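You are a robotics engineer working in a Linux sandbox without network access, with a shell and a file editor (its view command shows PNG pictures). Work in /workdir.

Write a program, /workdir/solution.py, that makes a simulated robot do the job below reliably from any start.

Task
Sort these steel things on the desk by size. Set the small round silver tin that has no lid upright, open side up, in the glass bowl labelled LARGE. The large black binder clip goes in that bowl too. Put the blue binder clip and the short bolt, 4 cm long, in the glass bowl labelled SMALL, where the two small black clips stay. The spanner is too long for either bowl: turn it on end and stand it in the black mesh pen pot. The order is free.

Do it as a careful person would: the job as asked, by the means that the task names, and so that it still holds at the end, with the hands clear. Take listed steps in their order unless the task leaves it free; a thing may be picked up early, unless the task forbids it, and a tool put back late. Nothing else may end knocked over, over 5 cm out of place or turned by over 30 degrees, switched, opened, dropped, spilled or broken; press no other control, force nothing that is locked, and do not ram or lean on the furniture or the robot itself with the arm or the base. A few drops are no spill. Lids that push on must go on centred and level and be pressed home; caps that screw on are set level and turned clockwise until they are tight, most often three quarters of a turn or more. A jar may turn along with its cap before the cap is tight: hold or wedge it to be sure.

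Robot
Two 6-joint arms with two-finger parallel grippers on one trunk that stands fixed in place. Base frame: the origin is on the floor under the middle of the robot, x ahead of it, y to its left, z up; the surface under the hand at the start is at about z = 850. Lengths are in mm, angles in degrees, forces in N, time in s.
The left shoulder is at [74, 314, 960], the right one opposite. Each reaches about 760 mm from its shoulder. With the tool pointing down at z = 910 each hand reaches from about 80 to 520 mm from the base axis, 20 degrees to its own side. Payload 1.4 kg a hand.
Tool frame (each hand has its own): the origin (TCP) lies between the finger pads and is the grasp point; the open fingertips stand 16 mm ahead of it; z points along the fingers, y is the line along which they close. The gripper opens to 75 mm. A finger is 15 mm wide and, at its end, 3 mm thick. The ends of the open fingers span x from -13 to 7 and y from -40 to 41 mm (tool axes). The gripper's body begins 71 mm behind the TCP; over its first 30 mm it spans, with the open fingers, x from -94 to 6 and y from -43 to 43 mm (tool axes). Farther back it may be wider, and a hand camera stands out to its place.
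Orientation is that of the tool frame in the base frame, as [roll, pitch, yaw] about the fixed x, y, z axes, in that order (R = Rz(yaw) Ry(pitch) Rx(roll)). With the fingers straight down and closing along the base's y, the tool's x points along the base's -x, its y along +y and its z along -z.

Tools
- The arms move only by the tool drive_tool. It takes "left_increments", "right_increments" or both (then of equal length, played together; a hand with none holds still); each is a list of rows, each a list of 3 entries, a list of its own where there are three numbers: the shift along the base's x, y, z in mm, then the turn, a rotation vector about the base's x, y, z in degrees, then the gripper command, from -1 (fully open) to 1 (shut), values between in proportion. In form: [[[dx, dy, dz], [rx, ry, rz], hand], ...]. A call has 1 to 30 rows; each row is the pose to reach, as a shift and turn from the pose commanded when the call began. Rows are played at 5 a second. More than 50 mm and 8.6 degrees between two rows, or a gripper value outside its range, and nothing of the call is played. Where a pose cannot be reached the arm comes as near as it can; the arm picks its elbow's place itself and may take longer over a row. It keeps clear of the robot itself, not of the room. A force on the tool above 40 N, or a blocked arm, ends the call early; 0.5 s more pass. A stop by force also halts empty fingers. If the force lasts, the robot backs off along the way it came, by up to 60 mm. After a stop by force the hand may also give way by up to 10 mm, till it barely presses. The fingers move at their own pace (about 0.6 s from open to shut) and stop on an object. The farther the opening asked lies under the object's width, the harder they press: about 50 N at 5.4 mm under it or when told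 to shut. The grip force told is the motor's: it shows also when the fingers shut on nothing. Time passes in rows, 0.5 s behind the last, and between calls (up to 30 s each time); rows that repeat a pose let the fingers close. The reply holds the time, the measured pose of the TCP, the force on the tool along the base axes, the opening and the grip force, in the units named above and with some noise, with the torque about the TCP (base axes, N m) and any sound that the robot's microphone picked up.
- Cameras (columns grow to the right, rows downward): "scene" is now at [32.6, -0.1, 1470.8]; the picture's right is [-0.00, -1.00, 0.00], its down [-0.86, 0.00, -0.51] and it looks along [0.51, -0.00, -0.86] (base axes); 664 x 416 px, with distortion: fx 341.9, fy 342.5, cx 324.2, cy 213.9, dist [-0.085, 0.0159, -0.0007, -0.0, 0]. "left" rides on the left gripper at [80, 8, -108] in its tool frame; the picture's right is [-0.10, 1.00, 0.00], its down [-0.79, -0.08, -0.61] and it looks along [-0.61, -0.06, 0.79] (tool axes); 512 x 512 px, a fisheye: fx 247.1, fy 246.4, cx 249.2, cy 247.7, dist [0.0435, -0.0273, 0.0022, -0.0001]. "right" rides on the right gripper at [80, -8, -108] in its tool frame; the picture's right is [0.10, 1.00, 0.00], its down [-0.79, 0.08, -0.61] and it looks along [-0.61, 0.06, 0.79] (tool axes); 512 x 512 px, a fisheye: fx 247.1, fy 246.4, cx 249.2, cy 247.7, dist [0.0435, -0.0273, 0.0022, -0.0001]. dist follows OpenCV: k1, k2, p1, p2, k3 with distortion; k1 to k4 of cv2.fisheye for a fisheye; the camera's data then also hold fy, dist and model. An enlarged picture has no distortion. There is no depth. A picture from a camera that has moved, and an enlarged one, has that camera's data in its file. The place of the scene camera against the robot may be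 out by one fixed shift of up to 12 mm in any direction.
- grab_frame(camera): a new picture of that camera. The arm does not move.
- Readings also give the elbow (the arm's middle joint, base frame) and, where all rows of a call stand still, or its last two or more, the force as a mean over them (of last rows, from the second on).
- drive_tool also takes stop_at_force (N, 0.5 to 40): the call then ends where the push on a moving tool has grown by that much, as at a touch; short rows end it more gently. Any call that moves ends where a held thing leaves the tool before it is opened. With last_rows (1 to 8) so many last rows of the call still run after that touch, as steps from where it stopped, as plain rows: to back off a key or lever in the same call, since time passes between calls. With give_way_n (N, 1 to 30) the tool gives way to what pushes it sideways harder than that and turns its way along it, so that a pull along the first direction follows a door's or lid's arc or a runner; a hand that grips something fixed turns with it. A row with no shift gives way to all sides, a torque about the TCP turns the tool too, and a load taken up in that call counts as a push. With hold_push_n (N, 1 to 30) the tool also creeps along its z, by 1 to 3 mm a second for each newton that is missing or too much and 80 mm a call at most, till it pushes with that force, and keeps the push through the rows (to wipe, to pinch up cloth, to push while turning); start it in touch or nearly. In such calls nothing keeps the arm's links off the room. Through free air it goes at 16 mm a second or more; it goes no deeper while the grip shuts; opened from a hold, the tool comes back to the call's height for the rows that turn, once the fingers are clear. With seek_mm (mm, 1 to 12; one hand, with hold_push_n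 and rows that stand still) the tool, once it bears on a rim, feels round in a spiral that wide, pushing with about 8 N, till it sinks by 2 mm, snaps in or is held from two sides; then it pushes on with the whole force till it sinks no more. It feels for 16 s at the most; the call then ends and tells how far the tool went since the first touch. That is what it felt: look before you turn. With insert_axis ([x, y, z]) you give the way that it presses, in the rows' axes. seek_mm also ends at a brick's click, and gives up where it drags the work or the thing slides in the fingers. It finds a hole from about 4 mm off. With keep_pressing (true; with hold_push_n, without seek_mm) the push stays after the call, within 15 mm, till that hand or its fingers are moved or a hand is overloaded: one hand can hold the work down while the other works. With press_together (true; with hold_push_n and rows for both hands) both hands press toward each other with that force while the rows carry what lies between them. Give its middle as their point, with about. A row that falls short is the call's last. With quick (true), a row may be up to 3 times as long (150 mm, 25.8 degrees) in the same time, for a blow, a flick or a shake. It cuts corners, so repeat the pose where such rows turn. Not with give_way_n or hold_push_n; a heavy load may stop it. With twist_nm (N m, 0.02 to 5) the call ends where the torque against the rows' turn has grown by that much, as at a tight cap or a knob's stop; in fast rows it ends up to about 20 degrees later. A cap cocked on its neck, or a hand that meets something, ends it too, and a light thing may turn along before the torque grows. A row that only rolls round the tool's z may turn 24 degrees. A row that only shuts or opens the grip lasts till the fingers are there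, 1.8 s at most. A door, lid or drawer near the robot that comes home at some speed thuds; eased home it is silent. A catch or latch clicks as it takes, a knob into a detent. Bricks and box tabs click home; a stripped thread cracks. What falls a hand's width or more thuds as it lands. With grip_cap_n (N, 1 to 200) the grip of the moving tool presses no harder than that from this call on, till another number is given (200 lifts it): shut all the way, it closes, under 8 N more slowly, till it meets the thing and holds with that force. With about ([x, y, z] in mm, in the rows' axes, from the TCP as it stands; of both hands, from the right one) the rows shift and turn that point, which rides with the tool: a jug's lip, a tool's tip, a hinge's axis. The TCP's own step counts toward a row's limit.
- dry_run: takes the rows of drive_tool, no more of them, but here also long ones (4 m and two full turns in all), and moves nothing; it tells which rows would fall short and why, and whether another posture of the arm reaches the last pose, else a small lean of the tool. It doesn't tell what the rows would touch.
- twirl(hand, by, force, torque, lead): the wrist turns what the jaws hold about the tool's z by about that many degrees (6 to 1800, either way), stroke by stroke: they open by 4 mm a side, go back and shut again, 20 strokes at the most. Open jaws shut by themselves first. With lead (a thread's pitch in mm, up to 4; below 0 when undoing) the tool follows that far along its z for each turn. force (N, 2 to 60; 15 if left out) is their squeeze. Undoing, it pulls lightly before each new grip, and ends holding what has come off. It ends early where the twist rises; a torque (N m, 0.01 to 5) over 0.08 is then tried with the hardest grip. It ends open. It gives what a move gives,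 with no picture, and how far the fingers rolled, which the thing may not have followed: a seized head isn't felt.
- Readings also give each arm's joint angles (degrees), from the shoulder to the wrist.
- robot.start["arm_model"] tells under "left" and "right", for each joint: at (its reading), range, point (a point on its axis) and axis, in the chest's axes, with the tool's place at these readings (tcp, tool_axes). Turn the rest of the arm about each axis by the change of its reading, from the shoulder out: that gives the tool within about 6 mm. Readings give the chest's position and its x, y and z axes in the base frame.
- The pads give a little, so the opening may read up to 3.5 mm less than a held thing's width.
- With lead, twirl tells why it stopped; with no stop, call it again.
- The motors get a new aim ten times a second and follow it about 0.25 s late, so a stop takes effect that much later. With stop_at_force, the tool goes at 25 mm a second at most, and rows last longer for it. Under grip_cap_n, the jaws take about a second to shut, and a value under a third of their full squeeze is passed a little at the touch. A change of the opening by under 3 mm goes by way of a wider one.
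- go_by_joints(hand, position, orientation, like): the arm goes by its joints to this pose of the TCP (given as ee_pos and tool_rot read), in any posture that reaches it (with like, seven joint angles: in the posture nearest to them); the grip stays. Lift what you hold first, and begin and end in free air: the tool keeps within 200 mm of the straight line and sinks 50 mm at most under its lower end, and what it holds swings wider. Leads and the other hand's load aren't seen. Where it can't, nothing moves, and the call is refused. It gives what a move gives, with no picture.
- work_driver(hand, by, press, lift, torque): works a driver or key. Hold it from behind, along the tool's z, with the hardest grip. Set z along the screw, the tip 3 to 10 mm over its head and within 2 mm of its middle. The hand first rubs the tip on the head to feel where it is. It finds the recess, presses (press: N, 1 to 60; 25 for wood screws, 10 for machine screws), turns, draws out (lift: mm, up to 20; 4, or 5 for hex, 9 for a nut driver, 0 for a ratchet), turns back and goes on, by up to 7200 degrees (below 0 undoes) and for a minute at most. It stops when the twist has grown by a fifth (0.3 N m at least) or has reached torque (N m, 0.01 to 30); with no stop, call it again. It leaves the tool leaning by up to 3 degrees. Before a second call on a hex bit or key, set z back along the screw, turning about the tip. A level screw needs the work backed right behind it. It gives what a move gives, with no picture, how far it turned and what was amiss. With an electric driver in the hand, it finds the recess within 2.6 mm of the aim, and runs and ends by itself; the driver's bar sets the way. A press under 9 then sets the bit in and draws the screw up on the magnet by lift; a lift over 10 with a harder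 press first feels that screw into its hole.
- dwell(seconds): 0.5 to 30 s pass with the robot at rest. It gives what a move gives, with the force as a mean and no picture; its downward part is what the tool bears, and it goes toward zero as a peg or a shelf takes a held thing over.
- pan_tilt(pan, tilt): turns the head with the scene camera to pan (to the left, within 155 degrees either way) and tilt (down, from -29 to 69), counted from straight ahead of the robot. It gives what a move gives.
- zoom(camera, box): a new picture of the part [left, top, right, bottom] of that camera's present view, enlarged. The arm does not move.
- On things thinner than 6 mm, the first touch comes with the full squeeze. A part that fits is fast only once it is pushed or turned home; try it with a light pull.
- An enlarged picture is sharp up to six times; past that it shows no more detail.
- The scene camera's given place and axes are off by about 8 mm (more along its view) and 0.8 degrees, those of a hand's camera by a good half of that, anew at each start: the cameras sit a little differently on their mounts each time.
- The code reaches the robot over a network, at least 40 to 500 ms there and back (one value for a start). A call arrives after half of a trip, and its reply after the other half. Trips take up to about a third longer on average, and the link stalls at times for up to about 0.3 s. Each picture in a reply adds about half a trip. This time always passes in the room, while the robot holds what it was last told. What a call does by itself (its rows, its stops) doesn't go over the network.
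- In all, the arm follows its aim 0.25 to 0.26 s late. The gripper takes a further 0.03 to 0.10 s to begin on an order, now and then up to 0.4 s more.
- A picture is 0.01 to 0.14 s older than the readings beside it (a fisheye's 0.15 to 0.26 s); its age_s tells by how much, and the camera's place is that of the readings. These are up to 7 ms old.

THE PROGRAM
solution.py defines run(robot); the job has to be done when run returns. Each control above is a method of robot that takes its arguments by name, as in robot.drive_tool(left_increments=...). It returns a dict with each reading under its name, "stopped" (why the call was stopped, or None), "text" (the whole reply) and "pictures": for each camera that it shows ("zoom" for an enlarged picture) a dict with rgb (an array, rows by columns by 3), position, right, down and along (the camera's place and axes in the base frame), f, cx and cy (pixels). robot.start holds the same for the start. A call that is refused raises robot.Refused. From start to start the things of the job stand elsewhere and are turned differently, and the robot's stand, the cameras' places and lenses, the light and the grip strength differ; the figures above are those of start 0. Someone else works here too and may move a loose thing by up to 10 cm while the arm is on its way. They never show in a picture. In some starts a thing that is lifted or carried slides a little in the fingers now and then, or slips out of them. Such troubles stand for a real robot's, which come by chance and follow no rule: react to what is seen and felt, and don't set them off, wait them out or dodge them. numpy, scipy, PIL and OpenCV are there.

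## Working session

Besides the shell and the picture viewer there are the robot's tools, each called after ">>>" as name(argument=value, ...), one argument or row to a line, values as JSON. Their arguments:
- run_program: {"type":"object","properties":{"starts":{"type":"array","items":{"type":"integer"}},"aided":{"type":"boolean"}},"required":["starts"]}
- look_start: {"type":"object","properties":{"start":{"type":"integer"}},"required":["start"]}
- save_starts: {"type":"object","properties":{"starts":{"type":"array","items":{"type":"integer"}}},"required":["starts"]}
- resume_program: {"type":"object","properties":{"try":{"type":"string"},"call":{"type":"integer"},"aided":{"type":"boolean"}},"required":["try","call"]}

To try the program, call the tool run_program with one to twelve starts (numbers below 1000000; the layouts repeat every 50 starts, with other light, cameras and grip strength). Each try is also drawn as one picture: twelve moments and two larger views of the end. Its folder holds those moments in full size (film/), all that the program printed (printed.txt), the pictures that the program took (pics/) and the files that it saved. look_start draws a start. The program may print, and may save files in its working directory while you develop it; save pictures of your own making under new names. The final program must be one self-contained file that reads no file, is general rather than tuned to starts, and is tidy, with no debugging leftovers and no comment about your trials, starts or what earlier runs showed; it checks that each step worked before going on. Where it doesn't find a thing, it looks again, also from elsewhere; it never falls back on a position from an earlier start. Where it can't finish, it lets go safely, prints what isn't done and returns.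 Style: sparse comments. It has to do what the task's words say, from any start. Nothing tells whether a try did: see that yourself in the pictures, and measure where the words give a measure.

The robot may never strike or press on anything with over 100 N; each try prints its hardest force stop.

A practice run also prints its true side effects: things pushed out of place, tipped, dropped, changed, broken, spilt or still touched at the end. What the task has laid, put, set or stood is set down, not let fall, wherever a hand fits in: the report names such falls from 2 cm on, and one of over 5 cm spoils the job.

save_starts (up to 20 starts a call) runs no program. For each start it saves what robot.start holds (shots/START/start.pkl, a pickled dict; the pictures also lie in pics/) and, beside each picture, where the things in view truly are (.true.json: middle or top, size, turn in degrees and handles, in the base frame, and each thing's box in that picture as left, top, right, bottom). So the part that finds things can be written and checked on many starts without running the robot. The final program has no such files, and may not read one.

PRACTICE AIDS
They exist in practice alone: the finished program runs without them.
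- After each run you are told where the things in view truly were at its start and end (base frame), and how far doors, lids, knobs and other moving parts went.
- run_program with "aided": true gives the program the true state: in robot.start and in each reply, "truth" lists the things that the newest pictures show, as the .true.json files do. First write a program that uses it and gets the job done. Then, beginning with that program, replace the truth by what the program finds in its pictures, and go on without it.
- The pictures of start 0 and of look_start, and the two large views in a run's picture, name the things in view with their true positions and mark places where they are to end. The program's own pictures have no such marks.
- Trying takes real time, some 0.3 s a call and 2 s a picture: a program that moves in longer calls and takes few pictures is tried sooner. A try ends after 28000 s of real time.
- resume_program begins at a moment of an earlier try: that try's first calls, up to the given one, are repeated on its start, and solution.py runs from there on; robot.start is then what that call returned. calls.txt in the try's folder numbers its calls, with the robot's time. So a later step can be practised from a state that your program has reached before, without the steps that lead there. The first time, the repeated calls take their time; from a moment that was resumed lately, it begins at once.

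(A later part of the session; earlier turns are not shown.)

View /workdir/v/b.png

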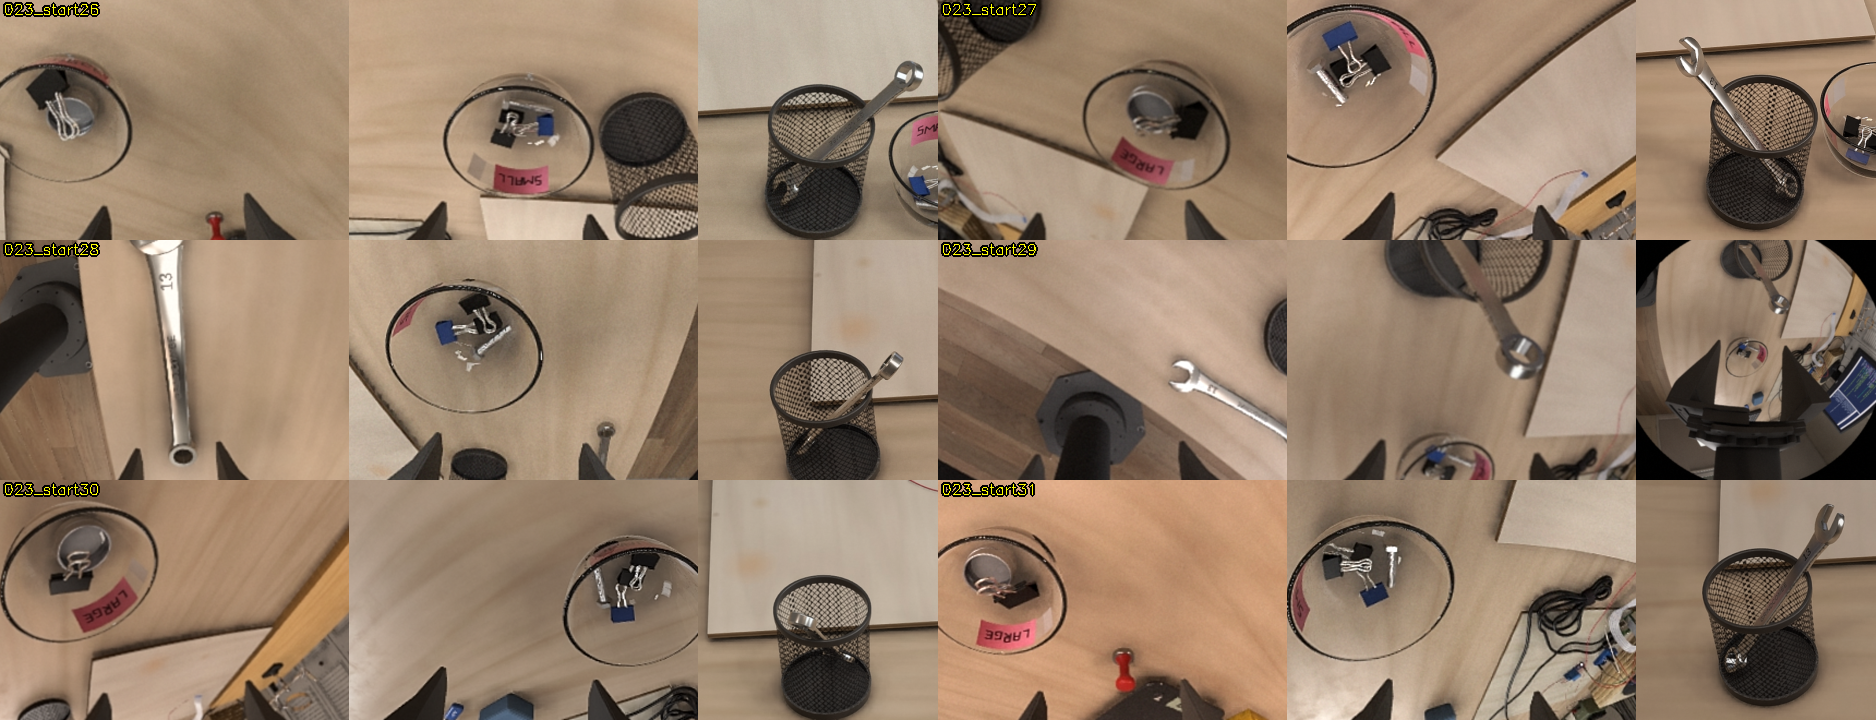

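View /workdir/v/a.png

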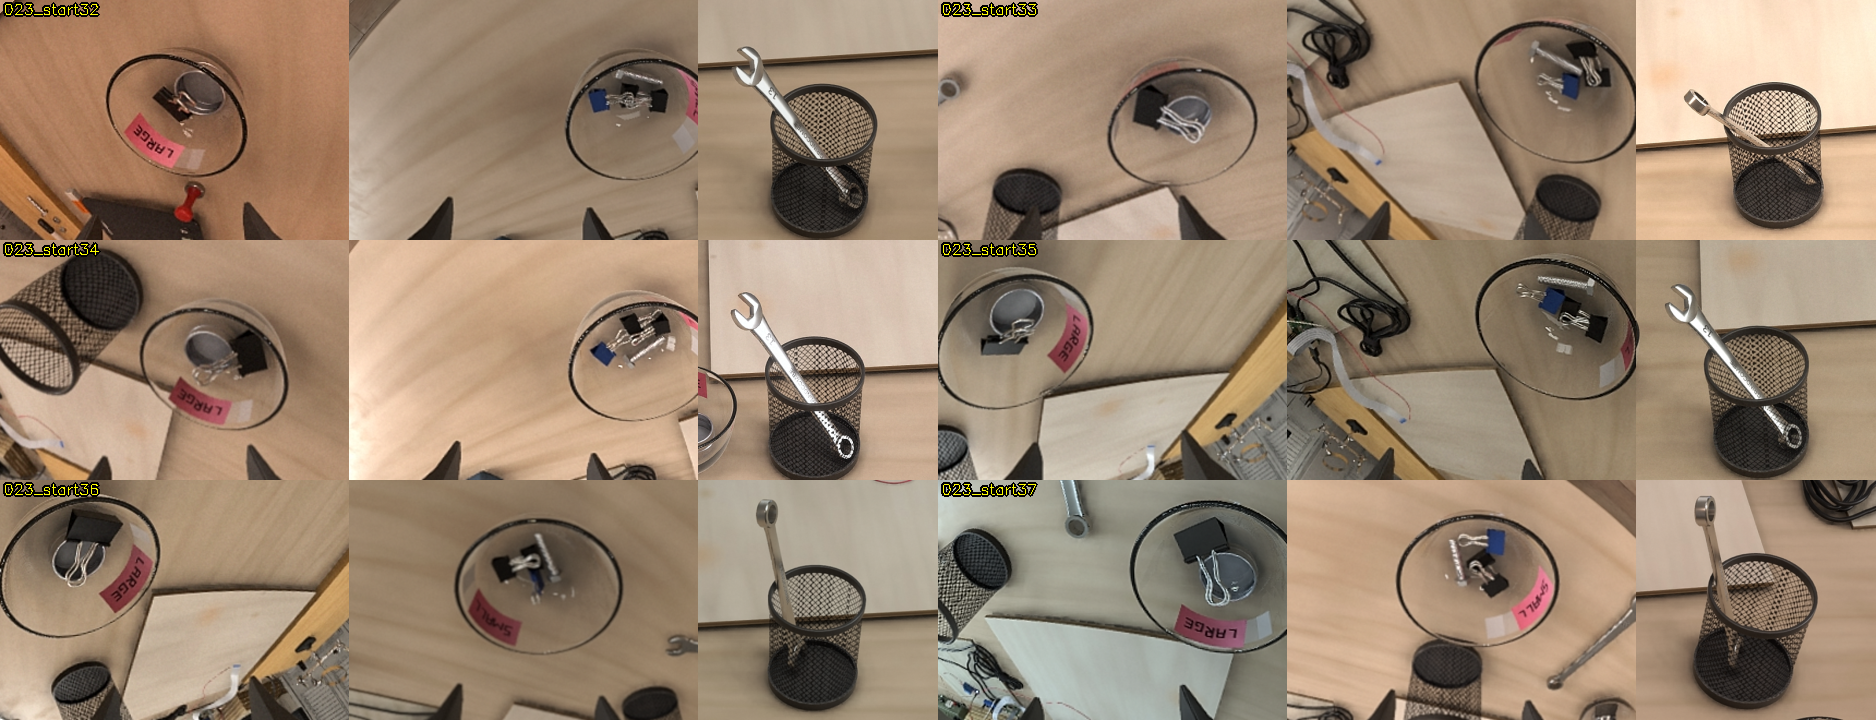

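```bash
cd /workdir; ls runs/023_start29/pics/*.png | xargs -n1 basename | tr '\n' ' ' | sed 's/.png//g'; echo; ls runs/023_start28/pics/*.png | xargs -n1 basename | tr '\n' ' '| sed 's/.png//g'; cat mont.py
```

```text
000_left 000_right 000_scene 009_scene 010_zoom 011_zoom 012_zoom 013_zoom 014_zoom 015_zoom 016_zoom 021_left 025_left 029_left 033_left 037_left 041_left 046_right 050_right 055_right 059_right 063_right 067_right 069_zoom 071_zoom 072_zoom 073_zoom 074_zoom 075_zoom 076_zoom 083_left 084_zoom 087_left 102_left 103_zoom 106_left 129_left 133_zoom 134_zoom 135_zoom 136_zoom 137_zoom 138_zoom 139_zoom 145_left 146_zoom 149_left 171_left 172_zoom 175_left 195_left 199_zoom 200_zoom 201_zoom 202_zoom 203_zoom 204_zoom 205_zoom 211_right 212_zoom 215_right 237_right 238_zoom 241_right 259_right 263_zoom 264_zoom 265_zoom 266_zoom 267_zoom 268_zoom 269_zoom 275_right 276_zoom 279_right 289_zoom 290_zoom 291_zoom 292_zoom 293_zoom 294_zoom 295_zoom 301_right 302_zoom 305_right 325_right 326_zoom 329_right 352_right 360_zoom 361_zoom 362_zoom 363_zoom 364_zoom 365_zoom 366_zoom 369_right 374_right 379_right 382_right 386_right 390_left 394_left 400_left 403_left 406_zoom 407_zoom 408_zoom 409_zoom 410_zoom 411_zoom 412_zoom 418_right 419_zoom 422_right 442_right 443_zoom 446_right 473_zoom 474_zoom 475_zoom 476_zoom 477_zoom 478_zoom 479_zoom 483_right 489_right 495_right 503_zoom 504_zoom 505_zoom 506_zoom 507_zoom 508_zoom 511_right 516_right 522_right 530_zoom 531_zoom 532_zoom 533_zoom 534_zoom 535_zoom 538_right 542_right 549_right 556_zoom 557_zoom 558_zoom 559_zoom 560_zoom 561_zoom 564_right 568_right 575_right 
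000_left 000_right 000_scene 008_scene 009_zoom 010_zoom 011_zoom 012_zoom 013_zoom 014_zoom 015_zoom 019_left 023_left 028_left 032_left 036_left 040_left 046_right 050_right 055_right 059_right 062_right 066_right 069_zoom 070_zoom 071_zoom 072_zoom 073_zoom 074_zoom 075_zoom 082_left 083_zoom 086_left 106_left 107_zoom 111_left 135_left 139_zoom 140_zoom 141_zoom 142_zoom 143_zoom 144_zoom 145_zoom 152_left 153_zoom 156_left 176_left 177_zoom 181_left 208_left 210_zoom 211_zoom 212_zoom 213_zoom 214_zoom 215_zoom 216_zoom 222_right 223_zoom 226_right 245_right 246_zoom 249_right 271_right 273_zoom 274_zoom 275_zoom 276_zoom 277_zoom 278_zoom 280_zoom 285_right 286_zoom 290_right 311_right 312_zoom 315_right 337_right 339_zoom 340_zoom 341_zoom 342_zoom 343_zoom 344_zoom 345_zoom 351_left 352_zoom 355_left 379_zoom 380_zoom 381_zoom 382_zoom 383_zoom 384_zoom 385_zoom 390_left 391_zoom 394_left 413_left 414_zoom 417_left 447_zoom import cv2, numpy as np, sys
def montage(ims, cols, out, w=None, labels=None):
    ims=[cv2.imread(i) if isinstance(i,str) else i for i in ims]
    if w: ims=[cv2.resize(i,(w,int(i.shape[0]*w/i.shape[1])),interpolation=cv2.INTER_AREA if w<i.shape[1] else cv2.INTER_CUBIC) for i in ims]
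    H=max(i.shape[0] for i in ims); W=max(i.shape[1] for i in ims)
    rows=(len(ims)+cols-1)//cols
    M=np.zeros((rows*H,cols*W,3),np.uint8)
    for k,i in enumerate(ims):
        if i.ndim==2: i=cv2.cvtColor(i,cv2.COLOR_GRAY2BGR)
        y,x=(k//cols)*H,(k%cols)*W
        M[y:y+i.shape[0],x:x+i.shape[1]]=i
        if labels: cv2.putText(M,str(labels[k]),(x+3,y+14),0,0.45,(0,255,255),1)
    cv2.imwrite(out,M)
if __name__=='__main__':
    out,cols,w=sys.argv[1],int(sys.argv[2]),int(sys.argv[3])
    fs=sys.argv[4:]
    montage(fs,cols,out,w or None,[f.split('/')[-1][:-4] for f in fs])
```

```bash
cd /workdir; cat src/p2_vision.py src/p3_desk.py
```

```text
# ---------------------------------------------------------------- vision

class View:
    """A picture with its camera; blind marks the pixels that do not show the room."""

    def __init__(self, picture):
        self.rgb = picture["rgb"]
        self.eye = np.array(picture["position"], float)
        axes = np.column_stack([picture["right"], picture["down"], picture["along"]])
        self.axes = Rotation.from_matrix(axes).as_matrix()
        self.focal = np.array([picture["f"], picture.get("fy", picture["f"])], float)
        self.middle = np.array([picture["cx"], picture["cy"]], float)
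        self.lens = np.array(picture.get("dist", np.zeros(5)), float)
        self.fisheye = picture.get("model") == "fisheye"
        self.bright = np.log(self.rgb.mean(2, dtype=np.float32) + 8)
        self.blind = np.zeros(self.bright.shape, np.uint8)
        if self.fisheye:
            inside = np.zeros_like(self.blind)
            fill_hull(inside, np.argwhere(blur(self.bright, 2) > np.log(40))[:, ::-1], 1)
            self.blind[grow(inside == 0, 6)] = 1

    def moved(self, error, pivot=None):
        """The same picture with its camera shifted by error[:3] and turned by error[3:]."""
        pivot = self.eye if pivot is None else pivot
        other, rotation = copy.copy(self), turn(error[3:])
        other.eye, other.axes = pivot + error[:3] + rotation @ (self.eye - pivot), rotation @ self.axes
        return other

    def project(self, points):
        local, k = (points - self.eye) @ self.axes, self.lens
        if self.fisheye:
            radius = np.hypot(local[..., 0], local[..., 1]) + 1e-9
            angle = np.arctan2(radius, local[..., 2])
            a2 = np.minimum(angle, 1.25) ** 2
            bent = angle * (1 + a2 * (k[0] + a2 * (k[1] + a2 * (k[2] + a2 * k[3]))))
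            flat = local[..., :2] * (bent / radius)[..., None]
        else:
            flat = local[..., :2] / np.maximum(local[..., 2:], 1e-3)
            if k.any():
                r2 = np.minimum((flat ** 2).sum(-1, keepdims=True), 2.5)
                flat = flat * (1 + r2 * (k[0] + r2 * k[1]) + 2 * (flat @ k[3:1:-1])[..., None]) + r2 * k[3:1:-1]
        return flat * self.focal + self.middle

    def hide(self, hulls, margin):
        mask = np.zeros_like(self.blind)
        for points in hulls:
            dense = np.vstack([points, (points[:, None] + points[None]).reshape(-1, 3) / 2])
            dense = dense[unit(dense - self.eye) @ self.axes[:, 2] > 0.2]
            if len(dense):
                fill_hull(mask, self.project(dense), 1)
        self.blind = self.blind | grow(mask, margin)

    def shows(self, pixels):
        return map_coordinates(self.blind, [pixels[..., 1], pixels[..., 0]], order=0, cval=1) == 0

    def flatten(self, grid, height=DESK):
        """The picture laid onto a level plane, and where that is valid."""
        points = grid.points(height)
        pixels = self.project(points).astype(np.float32)
        shrink = grid.step * self.focal[0] / np.linalg.norm(points.mean((0, 1)) - self.eye)
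        source = self.rgb.astype(np.float32)
        rgb = cv2.remap(blur(source, 0.35 * shrink) if shrink > 1.3 else source, pixels, None, cv2.INTER_LINEAR)
        valid = cv2.remap(self.blind, pixels, None, cv2.INTER_NEAREST, borderValue=1) == 0
        return rgb, ~grow(~valid, 1) & (unit(points - self.eye)[..., 2] < -0.2)


def smooth_over(image, weight, sigma):
    """A wide blur that leaves out the pixels without weight."""
    size, shrink = weight.shape[::-1], max(1.0, sigma / 3)
    small = tuple(max(2, int(n / shrink)) for n in size)
    stack = np.dstack([image * (weight[..., None] if image.ndim == 3 else weight), weight]).astype(np.float32)
    stack = blur(cv2.resize(stack, small, interpolation=cv2.INTER_AREA), sigma / shrink)
    mean = image[weight > 0].mean(0) if weight.any() else 0
    return cv2.resize((stack[..., :-1] + 1e-3 * mean) / (stack[..., -1:] + 1e-3), size).astype(np.float32)


def edge_field(image, floor):
    """Edge strength and direction, the same for light on dark as for dark on light."""
    gx, gy = (cv2.Sobel(image, cv2.CV_32F, *order, scale=0.125) for order in ((1, 0), (0, 1)))
    return np.dstack([gx * gx - gy * gy, 2 * gx * gy]) / (gx * gx + gy * gy + floor ** 2)[..., None]


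class Plan:
    """A top view that tells how each pixel stands out from the wood around it."""

    def __init__(self, grid, rgb, valid, eye):
        self.grid, self.rgb, self.valid, self.eye = grid, rgb, valid, eye
        log = np.log(rgb + 6)
        self.bright = log.mean(2)
        tone = np.dstack([self.bright, blur(log[..., 2] - log[..., 0], 0.6 / grid.step),
                          blur(log[..., 0] - log[..., 1], 0.6 / grid.step)])
        warm = valid & (tone[..., 1] <= np.percentile(tone[valid][:, 1], 60)) if valid.any() else ~valid
        wood = np.median(tone[warm], 0)
        for limit in (0.13, 0.08, 0.07):
            off = np.abs(tone - wood)
            wood = smooth_over(tone, valid & (off[..., 0] < 0.45) & (off[..., 1:].max(2) < limit), 14 / grid.step)
        light, cool, red = np.moveaxis(tone - wood, 2, 0)
        dark = np.clip((-light - 0.4) / 0.35, 0, 1)
        grey = np.maximum(np.clip((cool - 0.05) / 0.1, 0, 1), np.clip((light - 0.15) / 0.15, 0, 1))
        blue = np.clip((cool + red - 0.28) / 0.14, 0, 1) * np.clip((cool - 0.42) / 0.16, 0, 1)
        self.layers = {"dark": dark * (1 - blue), "blue": blue, "pink": np.clip((red - 0.2) / 0.1, 0, 1),
                       "steel": grey * (1 - blue) * np.clip((light + 1.2) / 0.3, 0, 1)}
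        self.layers["any"] = np.maximum.reduce([dark, grey, self.layers["pink"]])

    def exclude(self, hulls, margin):
        self.valid = self.valid & ~grow(self.grid.cover(cast(h, self.eye) for h in hulls), margin / self.grid.step)


def stencil(thing, eye, step):
    """Masks of how the thing looks from eye on a raster centred on it."""
    shape = SHAPES[thing.kind]
    flat = [[cast(thing.placed(points), eye) for points in group]
            for group in (shape.parts, shape.wires, shape.faces, shape.holes)]
    reach = np.abs(np.vstack(sum(flat, []))[:, :2] - thing.at[:2]).max(0) + 9
    grid = Grid.around(thing.at, reach, step)
    body, face, hole = (grid.cover(flat[k]) for k in (0, 2, 3))
    wire = np.zeros(grid.shape, np.uint8)
    cv2.polylines(wire, [np.round(grid.cells(w) * 16).astype(np.int32) for w in flat[1]], False, 1,
                  max(1, round(1.2 / step)), shift=4)
    wire = (wire > 0) & ~body
    beside = cv2.distanceTransform(np.uint8(~body), cv2.DIST_L2, 3) * step * ~(grow(wire, 2 / step) | hole)
    border, margin = (beside > 1.2) & (beside < 3.6), (beside >= 3.6) & (beside < 8)
    edges = edge_field(blur(np.float32(body) + face, max(0.7, 0.6 / step)), 0.15 * step) * ~hole[..., None]
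    return body & ~hole, border, margin, wire, edges.astype(np.float32)


def match(plan, kind, centre, shift, yaws):
    """The best fit of a thing's outline within shift of centre, over the given headings."""
    grid, shape = plan.grid, SHAPES[kind]
    slant = np.linalg.norm((centre - plan.eye)[:2]) / (plan.eye[2] - DESK - shape.height)
    reach = int((1.15 * shape.reach + (slant + 0.6) * shape.height + shift + 12) / grid.step)
    middle = np.rint(grid.cells(centre)).astype(int)
    window = np.float32([[1, 0, reach - middle[0]], [0, 1, reach - middle[1]]])

    def crop(image):
        return cv2.warpAffine(np.float32(image), window, (2 * reach + 1,) * 2, flags=cv2.INTER_NEAREST)

    valid = crop(plan.valid)
    colour, anything = crop(plan.layers[shape.colour]) * valid, crop(plan.layers["any"]) * valid
    edges = edge_field(blur(crop(plan.bright), max(0.7, 0.5 / grid.step)), 0.04 * grid.step)
    edges = np.float32(edges * ~grow(valid == 0, 2)[..., None])
    span, best = int(np.ceil(shift / grid.step)), Thing(kind, centre, 0.0, -1.0)

    def total(image, mask):
        rows, columns = mask.shape[0] // 2 + span, mask.shape[1] // 2 + span
        part = image[reach - rows:reach + rows + 1, reach - columns:reach + columns + 1]
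        return cv2.matchTemplate(part, np.float32(mask), cv2.TM_CCORR)

    for yaw in yaws:
        body, border, margin, wire, outline = stencil(Thing(kind, grid.place(middle), yaw), plan.eye, grid.step)
        if max(body.shape) // 2 + span > reach:
            continue
        seen = total(valid, body) / body.sum()
        score = total(colour, body) / body.sum() + total(edges, outline) / np.linalg.norm(outline, axis=2).sum()
        score /= np.maximum(seen, 0.7)
        for layer, ring in ((colour, border), (anything, margin)):
            score -= total(layer, ring) / np.maximum(total(valid, ring), 0.3 * ring.sum())
        if wire.any():
            score += 0.4 * total(anything + 0.3 * (1 - valid), wire) / wire.sum() - 0.25
        _, top, _, cell = cv2.minMaxLoc(score / 2)
        if top > best.score:
            best = Thing(kind, grid.place(middle + np.array(cell) - span), yaw, top)
            best.seen = seen[cell[1], cell[0]]
    return best


def headings(kind, around=0.0, span=180.0, fineness=1.0):
    if kind == "tin":
        return [0.0]
    step = fineness * 150 / SHAPES[kind].reach
    count = int(np.ceil(span / step))
    return around + np.arange(-count, count + (span < 180)) * span / count


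def search(plan, kind, back):
    """Likely places of a thing in a plan, up to x = back."""
    shape, step = SHAPES[kind], plan.grid.step
    area = stencil(Thing(kind, DESK * UP), 1e4 * UP, 1.0)[0].sum()
    mask = ((plan.layers[shape.colour] > 0.5) & plan.valid).astype(np.uint8)
    _, labels, stats, _ = cv2.connectedComponentsWithStats(cv2.morphologyEx(mask, cv2.MORPH_CLOSE, np.ones((5, 5))))
    found = []
    for label, (left, top, width, height, size) in enumerate(stats[1:], 1):
        centre = plan.grid.place([left + width / 2, top + height / 2])
        if 0.2 * area < size * step ** 2 < area + 4500 and max(width, height) * step < 300 and centre[0] < back:
            spare = max(width, height) * step / 2 - (shape.reach if kind == "spanner" else 0)
            thing = match(plan, kind, centre, abs(spare) + 12, headings(kind, fineness=2))
            covered = grow(plan.grid.cover(cast(hull, plan.eye) for hull in thing.hulls()), 3 / step)
            thing.stray = ((labels == label) & ~covered).sum() * step ** 2 / area  #D
            if shape.colour != "steel":
                thing.score -= 0.5 * min(((labels == label) & ~covered).sum() * step ** 2 / area, 1)
            found.append(thing)
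    return found


def rim_points(view, vessel, reach, count=90):
    """Where the dark line of a rim lies: model points, pixels, normals, and the share in view."""
    radius, height, width = RIMS[vessel.kind]
    points = circle(vessel.at + height * UP, radius, count)
    pixels = view.project(points)
    tangent = unit(np.roll(pixels, -1, 0) - np.roll(pixels, 1, 0))
    normal = tangent[:, ::-1] * [1, -1]
    scale = view.focal[0] / np.linalg.norm(points.mean(0) - view.eye)
    line, reach = max(width * scale, 1.6), max(reach * scale, 1.5)
    flank = int(round(2 * line))
    offsets = np.arange(-int(2 * reach) - flank - 1, int(2 * reach) + flank + 2) / 2
    probes = pixels[:, None] + offsets[:, None] * normal[:, None]
    profile = np.mean([map_coordinates(view.bright, np.moveaxis(probes + k * tangent[:, None], 2, 0)[::-1],
                                       order=1, mode="nearest") for k in (-1, 0, 1)], 0)
    profile = gaussian_filter1d(profile, line / 2, axis=1)
    before, after = profile[:, :-2 * flank], profile[:, 2 * flank:]
    depth = 0.6 * np.minimum(before, after) + 0.2 * (before + after) - profile[:, flank:-flank]
    peak = depth[:, 1:-1].argmax(1) + 1
    a, b, c = (depth[np.arange(count), peak + k] for k in (-1, 0, 1))
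    offset = offsets[flank + peak] + 0.25 * np.clip((a - c) / (a - 2 * b + c - 1e-9), -1, 1)
    visible = view.shows(probes[:, [0, len(offsets) // 2, -1]]).all(1) & (view.eye[2] > points[0, 2] + 10)
    good = visible & (b > 0.12) & (b >= np.maximum(a, c))
    return points[good], (pixels + offset[:, None] * normal)[good], normal[good] / scale, visible.mean()


def fit_rim(view, vessel, reaches=(8, 4, 2, 2)):
    """The vessel moved onto its rim in the picture; its score is the share of the visible rim found."""
    vessel = Thing(vessel.kind, vessel.at)
    for reach in reaches:
        points, pixels, normals, vessel.seen = rim_points(view, vessel, reach)
        if len(points) < 10:
            vessel.score = 0.0
            return vessel
        centre = vessel.at + RIMS[vessel.kind][1] * UP

        def misfit(x):
            moved = points + [x[0], x[1], 0] + (points - centre) * x[2] / 50
            return np.append(((view.project(moved) - pixels) * normals).sum(1), x * [0.02, 0.02, 0.5])

        fit = least_squares(misfit, np.zeros(3), loss="cauchy", f_scale=reach / 4)
        vessel.at = vessel.at + [*fit.x[:2], 0]
        vessel.score = (np.abs(fit.fun[:-3]) < 1.2).sum() / (90 * vessel.seen)
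    return vessel


def find_rims(plan, kind, count):
    """Candidate places of a kind of vessel, from the round dark lines in a plan."""
    radius, height, width = RIMS[kind]
    step, zoom = plan.grid.step, (plan.eye[2] - DESK) / (plan.eye[2] - DESK - height)
    size = 2 * int(width * zoom / step) + 3
    lines = np.minimum(cv2.morphologyEx(plan.bright, cv2.MORPH_BLACKHAT, np.ones((size, size))), 0.5) * plan.valid
    rows, columns = np.indices((2 * int((radius * zoom + 14) / step) + 1,) * 2)
    distance = np.hypot(rows - rows.mean(), columns - columns.mean()) * step
    votes = np.full(lines.shape, -1, np.float32)
    for stretch in (0.955, 0.97, 0.985, 1.0, 1.015, 1.03, 1.045):
        off = distance - radius * zoom * stretch
        ring, outside = np.abs(off) < 1.2, np.abs(off - 6) < 1.5
        votes = np.maximum(votes, cv2.filter2D(lines, -1, np.float32(ring / ring.sum() - outside / outside.sum())))
    found = []
    for _ in range(count):
        cell = cv2.minMaxLoc(votes)[3]
        cv2.circle(votes, cell, int(25 / step), -1, -1)
        found.append(Thing(kind, cast(plan.grid.place(cell), plan.eye, DESK + height) - height * UP))
    return found


def grain(bright, mask, scale):
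    """Band-passed brightness with its contrast evened out."""
    mask = mask.astype(np.float32)
    near, far = (blur(bright * mask, s) / (blur(mask, s) + 1e-4) for s in (scale, 3.5 * scale))
    detail = (near - far) * mask
    return detail / np.sqrt(blur(detail * detail, 4 * scale) + 0.006 ** 2)


def stitch(tiles):
    """Joins enlarged pictures of one camera into a single view that looks straight down."""
    grid, total, weight = Grid((240, -640), (840, 640), 0.7), 0, 0
    for tile in tiles:
        rgb, valid = tile.flatten(grid)
        share = np.minimum(cv2.distanceTransform(valid.astype(np.uint8), cv2.DIST_L2, 3), 40) ** 2
        total, weight = total + rgb * share[..., None], weight + share
    eye = tiles[0].eye
    focal, (column, row) = (eye[2] - DESK) / grid.step, grid.cells(eye)
< truncated lines 280-303 >
...:3] * [0.01, 0.15, 0.15]])

        x = least_squares(misfit, x, loss="cauchy", f_scale=reach / 5).x
    return unpack(x)[0]


def front_edge(plan, vessels):
    """The line x = offset + slope * y of the desk's front edge."""
    points = plan.grid.points()
    x, y = points[0, :, 0], points[:, 0, 1]
    step = gaussian_filter1d(plan.bright, 1.5 / plan.grid.step, axis=1, order=1)
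    step *= ~grow(~plan.valid, 8) & (x < min(v.at[0] for v in vessels) - 50)
    rows, best = np.flatnonzero(np.abs(y) < 400)[::4], (-1.0, 0.0, 0.0)
    for slope in np.linspace(-0.06, 0.06, 41):
        columns = np.rint(np.arange(len(x)) + slope * y[rows, None] / plan.grid.step).astype(int)
        profile = np.median(step[rows[:, None], np.clip(columns, 0, len(x) - 1)], 0)
        best = max(best, (profile.max(), x[profile.argmax()], slope))
    return best[1:]


class Atlas:
    """The desk as the scene camera sees it, against which the hand cameras are placed."""

    def __init__(self, plan, depth, vessels):
        self.plan, self.vessels, self.bright = plan, vessels, blur(plan.bright, 0.8)
        self.usable = plan.valid & (depth > -8) & (plan.grid.points()[..., 0] < max(v.at[0] for v in vessels) + 50)
        self.bare = self.usable & ~grow((blur(plan.layers["any"], 1.0) > 0.4) & (depth > 8), 5)

    def overlay(self, view, step, known):
        """The map and the picture on one raster, and where each is fit for comparing."""
        centre = view.eye + view.axes[:, 2] * [80, 80, 0]
        grid = Grid.around(centre, min(300, 2 * (view.eye[2] - DESK)), step)
        points = grid.points()
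        rgb, seen = view.flatten(grid)
        seen &= (unit(points - view.eye)[..., 2] < -0.42) & (rgb.min(2) < 250)
        cells = self.plan.grid.cells(points).astype(np.float32)
        known = cv2.remap(np.uint8(known), cells, None, cv2.INTER_NEAREST) > 0
        for mask, eye in ((seen, view.eye), (known, self.plan.eye)):
            mask &= ~grow(grid.cover(cast(hull, eye) for v in self.vessels for hull in v.hulls()), 6 / step)
        return points, cv2.remap(self.bright, cells, None, cv2.INTER_LINEAR), known, np.log(rgb + 6).mean(2), seen

    def locate(self, views, shift=60, step=4):
        """The views, each shifted to where it fits the map best, the best first."""
        fits, span = [], int(shift / step)
        for view in views:
            _, mapped, known, pictured, seen = self.overlay(view, step, self.usable)
            a, b = np.pad(grain(mapped, known, 1.2), span), grain(pictured, seen, 1.2)
            overlap = cv2.matchTemplate(np.pad(known, span).astype(np.float32), seen.astype(np.float32), cv2.TM_CCORR)
            _, top, _, cell = cv2.minMaxLoc(cv2.matchTemplate(a, b, cv2.TM_CCORR) / np.sqrt(overlap + 500))
            fits.append((top, view.moved(np.pad((np.array(cell) - span) * float(step), (0, 4)))))
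        return [view for _, view in sorted(fits, key=lambda fit: -fit[0])]

    def register(self, view, step=2):
        """The view moved onto the map by wood grain and rims, the information on its pose, and the fit."""
        for scale, reach in ((4, 6), (3, 5), (2, 4), (1.4, 3), (1, 2), (1, 1.5), (1, 1.5)):
            points, mapped, known, pictured, seen = self.overlay(view, step, self.usable if scale > 1.5 else self.bare)
            both = known & seen
            a, b = grain(mapped, both, scale), grain(pictured, both, scale)
            inner = ~grow(~both, 1)
            if inner.sum() < 800:
                return view, None, 0.0
            rays = points[inner] - view.eye
            motion = np.concatenate([np.broadcast_to(np.eye(3), (len(rays), 3, 3)),
                                     np.radians(np.cross(np.eye(3), rays[:, None]))], 1)
            motion = motion[..., :2] - motion[..., 2:] * (rays[:, :2] / rays[:, 2:])[:, None]
            slope = (motion @ np.dstack(np.gradient((a + b) / (2 * step))[::-1])[inner][..., None])[..., 0]
            weight = 1 / (1 + 4 * blur((b - a) ** 2, 3 * scale)[inner]) ** 2 / (1.8 * scale ** 2)
            rims = [rim_points(view, vessel, reach, 60)[:3] for vessel in self.vessels]
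            rim, pixels, normals = (np.vstack(part) for part in zip(*rims))
            off = [((view.moved(e).project(rim) - pixels) * normals).sum(1) for e in np.eye(7, 6, -1) * 0.01]
            slope = np.vstack([slope, (np.column_stack(off[1:]) - off[0][:, None]) / 0.01])
            weight = np.append(weight, 1.5 / (1 + (3 * off[0] / reach) ** 2))
            information = slope.T @ (slope * weight[:, None]) + 0.01 * np.eye(6)
            view = view.moved(np.linalg.solve(information, slope.T @ (weight * np.append((b - a)[inner], -off[0]))))
        return view, information, np.corrcoef(a[inner], b[inner])[0, 1]


# ---------------------------------------------------------------- the desk

LEAST_FIT = {"tin": 0.42, "large clip": 0.42, "blue clip": 0.35, "spanner": 0.3, "bolt": 0.22}
# what shows that a thing is in its vessel: the fit of the tin, and the area that each other thing changes
SIGNS = {"tin": 0.38, "large clip": 400, "blue clip": 180, "bolt": 140, "spanner": 400}


class Contents:
    """What a picture from above shows in a bowl."""

    def __init__(self, view, bowl):
        grid, height = Grid.around(bowl.at, 80, 0.5), DESK + 11
        plan = Plan(grid, *view.flatten(grid, height), view.eye)
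        rim = np.zeros(grid.shape, np.uint8)
        line = cast(circle(bowl.at + RIMS["bowl"][1] * UP, RIMS["bowl"][0], 90), view.eye, height)
        width = 6 * (view.eye[2] - height) / (view.eye[2] - DESK - RIMS["bowl"][1])
        cv2.polylines(rim, [np.rint(grid.cells(line)).astype(np.int32)], True, 1, int(width / grid.step))
        label = cv2.morphologyEx(np.uint8(plan.layers["pink"] > 0.5), cv2.MORPH_CLOSE, np.ones((13, 13)))
        self.inside = plan.valid & (rim == 0) & ~grow(label, 4) & grid.cover([circle(bowl.at, 42)])
        self.colours, self.cell = blur(np.log(plan.rgb + 20), 1.2), grid.step ** 2
        black = opened((plan.layers["dark"] > 0.5) & self.inside, 7)
        blue = opened((plan.layers["blue"] > 0.5) & self.inside, 4)
        contrast = cv2.morphologyEx(plan.bright, cv2.MORPH_GRADIENT, np.ones((5, 5)))
        covered = black | blue | opened((contrast > 0.45) & self.inside, 4)
        _, parts, stats, _ = cv2.connectedComponentsWithStats(np.uint8(grow(covered, 2)))
        covered &= stats[parts, cv2.CC_STAT_AREA] * self.cell > 150
        raised = view.moved(np.pad(-6.5 * UP, (0, 3)))
        self.tin = match(Plan(grid, *raised.flatten(grid), raised.eye), "tin", bowl.at, 28, [0.0])
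        self.tin.at = self.tin.at + 6.5 * UP
        mouth = Grid.around(self.tin.at, 16, 0.5)
        shades = blur(np.log(view.flatten(mouth, self.tin.at[2] + self.tin.height)[0].mean(2) + 8), 1.2)
        self.hollow = np.ptp(np.percentile(shades[mouth.cover([circle(self.tin.at, 16)])], (4, 96))) > 0.28
        self.black, self.at, self.obstacles = black.sum() * self.cell, bowl.at, []
        if self.tin.score > SIGNS["tin"]:
            self.obstacles.append(self.tin)
            covered &= ~grow(grid.cover(cast(hull, view.eye, height) for hull in self.tin.hulls()), 6)
        self.obstacles.append(Heap(grid, covered, 18))
        keep("inspect", view, bowl, self.tin)  #D

    def placed(self, at):
        """The things as obstacles, with the bowl at a new place."""
        obstacles = copy.deepcopy(self.obstacles)
        for obstacle in obstacles:
            obstacle.at = obstacle.at + at - self.at
        return obstacles

    def change(self, before):
        """The area that looks different from an earlier picture."""
        both, slack = self.inside & before.inside, np.ones((5, 5))
        now = self.colours - np.median((self.colours - before.colours)[both], 0)
        change = np.maximum(now - cv2.dilate(before.colours, slack), cv2.erode(before.colours, slack) - now).max(2)
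        return opened((change > 0.17) & both, 4).sum() * self.cell


class Desk:
    """What is known of the desk: its map, the vessels, the loose things and the clutter."""

    def __init__(self, robot):
        self.robot, self.error = robot, None
        self.grid = Grid((260, -620), (820, 620), 1.0)
        self.vessels, self.things, self.clutter, self.foreign = {}, {}, [], {}
        self.edge = self.whole = self.atlas = self.empty_pot = None
        self.filled = False

    def standing(self):
        """The vessels, and the room that the spanner takes once it is in the pot."""
        return [*self.vessels.values(), *([Thing("filled pot", self.vessels["pot"].at)] if self.filled else [])]

    def obstacles(self):
        return [*self.standing(), *self.things.values(), *self.clutter]

    def depth(self, points):
        return points[..., 0] - self.edge[0] - self.edge[1] * points[..., 1]

    def enlarge(self, point, half_angle):
        """An enlarged picture of the scene camera around a point."""
        half, size = half_angle * self.whole.focal[0] * np.array([1, 0.625]), self.whole.blind.shape[::-1]
        middle = np.clip(self.whole.project(np.array(point, float)), half, size - half)
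        box = [int(value) for value in (*(middle - half), *(middle + half))]
        return View(self.robot.zoom(camera="scene", box=box)["pictures"]["zoom"])

    def plan(self, view, grid, hidden=()):
        """A top view of the desk alone, without what the given things cover."""
        rgb, valid = view.flatten(grid)
        covered = grid.cover(cast(hull, view.eye) for thing in hidden for hull in thing.hulls())
        return Plan(grid, rgb, valid & (self.depth(grid.points()) > 1.5) & ~grow(covered, 1.5 / grid.step), view.eye)

    def measure(self, view, guess, shift, span):
        """A thing's place and heading, within shift and span of a guess."""
        hidden = [thing for thing in (*self.standing(), *self.things.values()) if thing.kind != guess.kind]
        reach = guess.reach + shift + 2 * guess.height + 25
        for step, fineness in ((1.0, 1.0), (0.5, 0.25)):
            plan = self.plan(view, Grid.around(guess.at, reach, step), hidden)
            guess = match(plan, guess.kind, guess.at, shift, headings(guess.kind, guess.yaw, span, fineness))
            shift, span = 2.5, 200 / guess.reach
        return guess

    def find_vessels(self, view, reaches):
        """The two bowls and the pot, or None."""
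        plan, found = Plan(self.grid, *view.flatten(self.grid), view.eye), []
        for kind, count, least in (("bowl", 2, 0.55), ("pot", 3, 0.42)):
            fits = [fit_rim(view, rim, reaches) for rim in find_rims(plan, kind, 4)]
            for fit in sorted(fits, key=lambda fit: -fit.score):
                apart = all(np.linalg.norm(fit.at - other.at) > 75 for other in found)
                if fit.score > least and fit.seen > 0.5 and apart and len(found) < count:
                    found.append(fit)
            if len(found) < count:
                return None
        return found

    def view_pot(self):
        return self.enlarge(self.vessels["pot"].at + 110 * UP, 0.2).moved(self.error)

    def pot_change(self):
        """The area in and over the pot that looks different from when it was empty."""
        room, view = Thing("filled pot", self.vessels["pot"].at), self.view_pot()
        grid = Grid.around(cast(room.at + 110 * UP, view.eye), 170, 1.0)
        (now, seen), (before, known) = view.flatten(grid), self.empty_pot.flatten(grid)
        change = np.log((now + 20) / (before + 20))
        change = blur(np.abs(change - np.median(change[seen & known], 0)).mean(2), 1.5)
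        keep("pot", view, room); keep("emptypot", self.empty_pot)  #D
        within = grid.cover(cast(hull, view.eye) for hull in room.hulls())
        return opened((change > 0.2) & seen & known & within, 4).sum()

    def find_things(self, view, kinds):
        """Searches a view for the given kinds; what else lay about when a thing was first found is not that thing."""
        plan = self.plan(view, self.grid, [*self.standing(), *self.things.values()])
        back, pot = max(vessel.at[0] for vessel in self.vessels.values()) + 90, self.vessels["pot"]
        for kind in sorted(kinds, key=list(LEAST_FIT).index):
            fits = sorted(search(plan, kind, back), key=lambda fit: np.linalg.norm(fit.at - pot.at) / 3000 - fit.score)
            note("search", kind, [(f.at[:2].round().tolist(), round(f.score, 2), round(f.stray, 2)) for f in fits if f.score > 0.7 * LEAST_FIT[kind]], level=2)  #D
            for fit in fits:
                if fit.score > LEAST_FIT[kind] and clearance(fit.at[None], self.foreign.get(kind, [])) > 3:
                    self.things[kind] = self.measure(view, fit, 4, 10)
                    plan.exclude(self.things[kind].hulls(), 3)
                    break
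        return plan

    def scan(self):
        return stitch([self.enlarge((x, y, DESK), 0.27) for x in (400, 600) for y in (-330, 0, 330)])

    def aim_camera(self):
        """Finds a place for the head from which it sees the three vessels, and levels its camera on them."""
        for pan, tilt in ((0, 53), (0, 46), (12, 57), (-12, 57)):
            self.robot.pan_tilt(pan=pan, tilt=tilt)
            self.robot.dwell(seconds=0.5)
            self.whole = View(self.robot.grab_frame(camera="scene")["pictures"]["scene"])
            view = self.scan()
            vessels = self.find_vessels(view, (8, 5, 5))
            if vessels:
                self.error = level(view, vessels)
                return view
        raise Setback("the bowls and the pot were not found")

    def survey(self, kinds):
        """Maps the desk anew; the arms have to be out of the way."""
        view = (self.aim_camera() if self.error is None else self.scan()).moved(self.error)
        vessels = self.find_vessels(view, (8, 4, 2, 2)) or self.find_vessels(view, (8, 5, 5))
        if not vessels:
            raise Setback("a bowl or the pot was not found")
        right, left = sorted(vessels[:2], key=lambda bowl: bowl.at[1])
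        self.vessels, self.things = {"left": left, "right": right, "pot": vessels[2]}, {}
        plan = Plan(self.grid, *view.flatten(self.grid), view.eye)
        self.edge = self.edge or front_edge(plan, vessels)
        self.atlas = Atlas(plan, self.depth(self.grid.points()), vessels)
        plan = self.find_things(view, kinds)
        plan.exclude([hull for thing in (*vessels, *self.things.values()) for hull in thing.hulls()], 8)
        odd = (plan.layers["any"] > 0.5) & plan.valid & (self.depth(self.grid.points()) > 6)
        self.clutter = [Heap(self.grid, opened(odd, 4), 45)]
        self.foreign = dict.fromkeys(self.things, self.clutter) | self.foreign
        self.filled &= "spanner" not in self.things
        if self.empty_pot is not None and not self.filled:  #D
            note("  empty", self.pot_change())  #D
        if not self.filled:
            self.empty_pot = self.view_pot()
        keep("survey", view, *vessels, *self.things.values())  #D
```

```bash
cd /workdir; P=runs/023_start29/pics; python3 mont.py v/a.png 4 450 $P/{259_right,279_right,305_right,329_right,352_right,369_right,403_left,575_right}.png; python3 mont.py v/b.png 4 450 runs/023_start28/pics/{208_left,355_left,379_zoom,380_zoom,381_zoom,383_zoom,394_left,447_zoom}.png
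```

```text
(no output)
```

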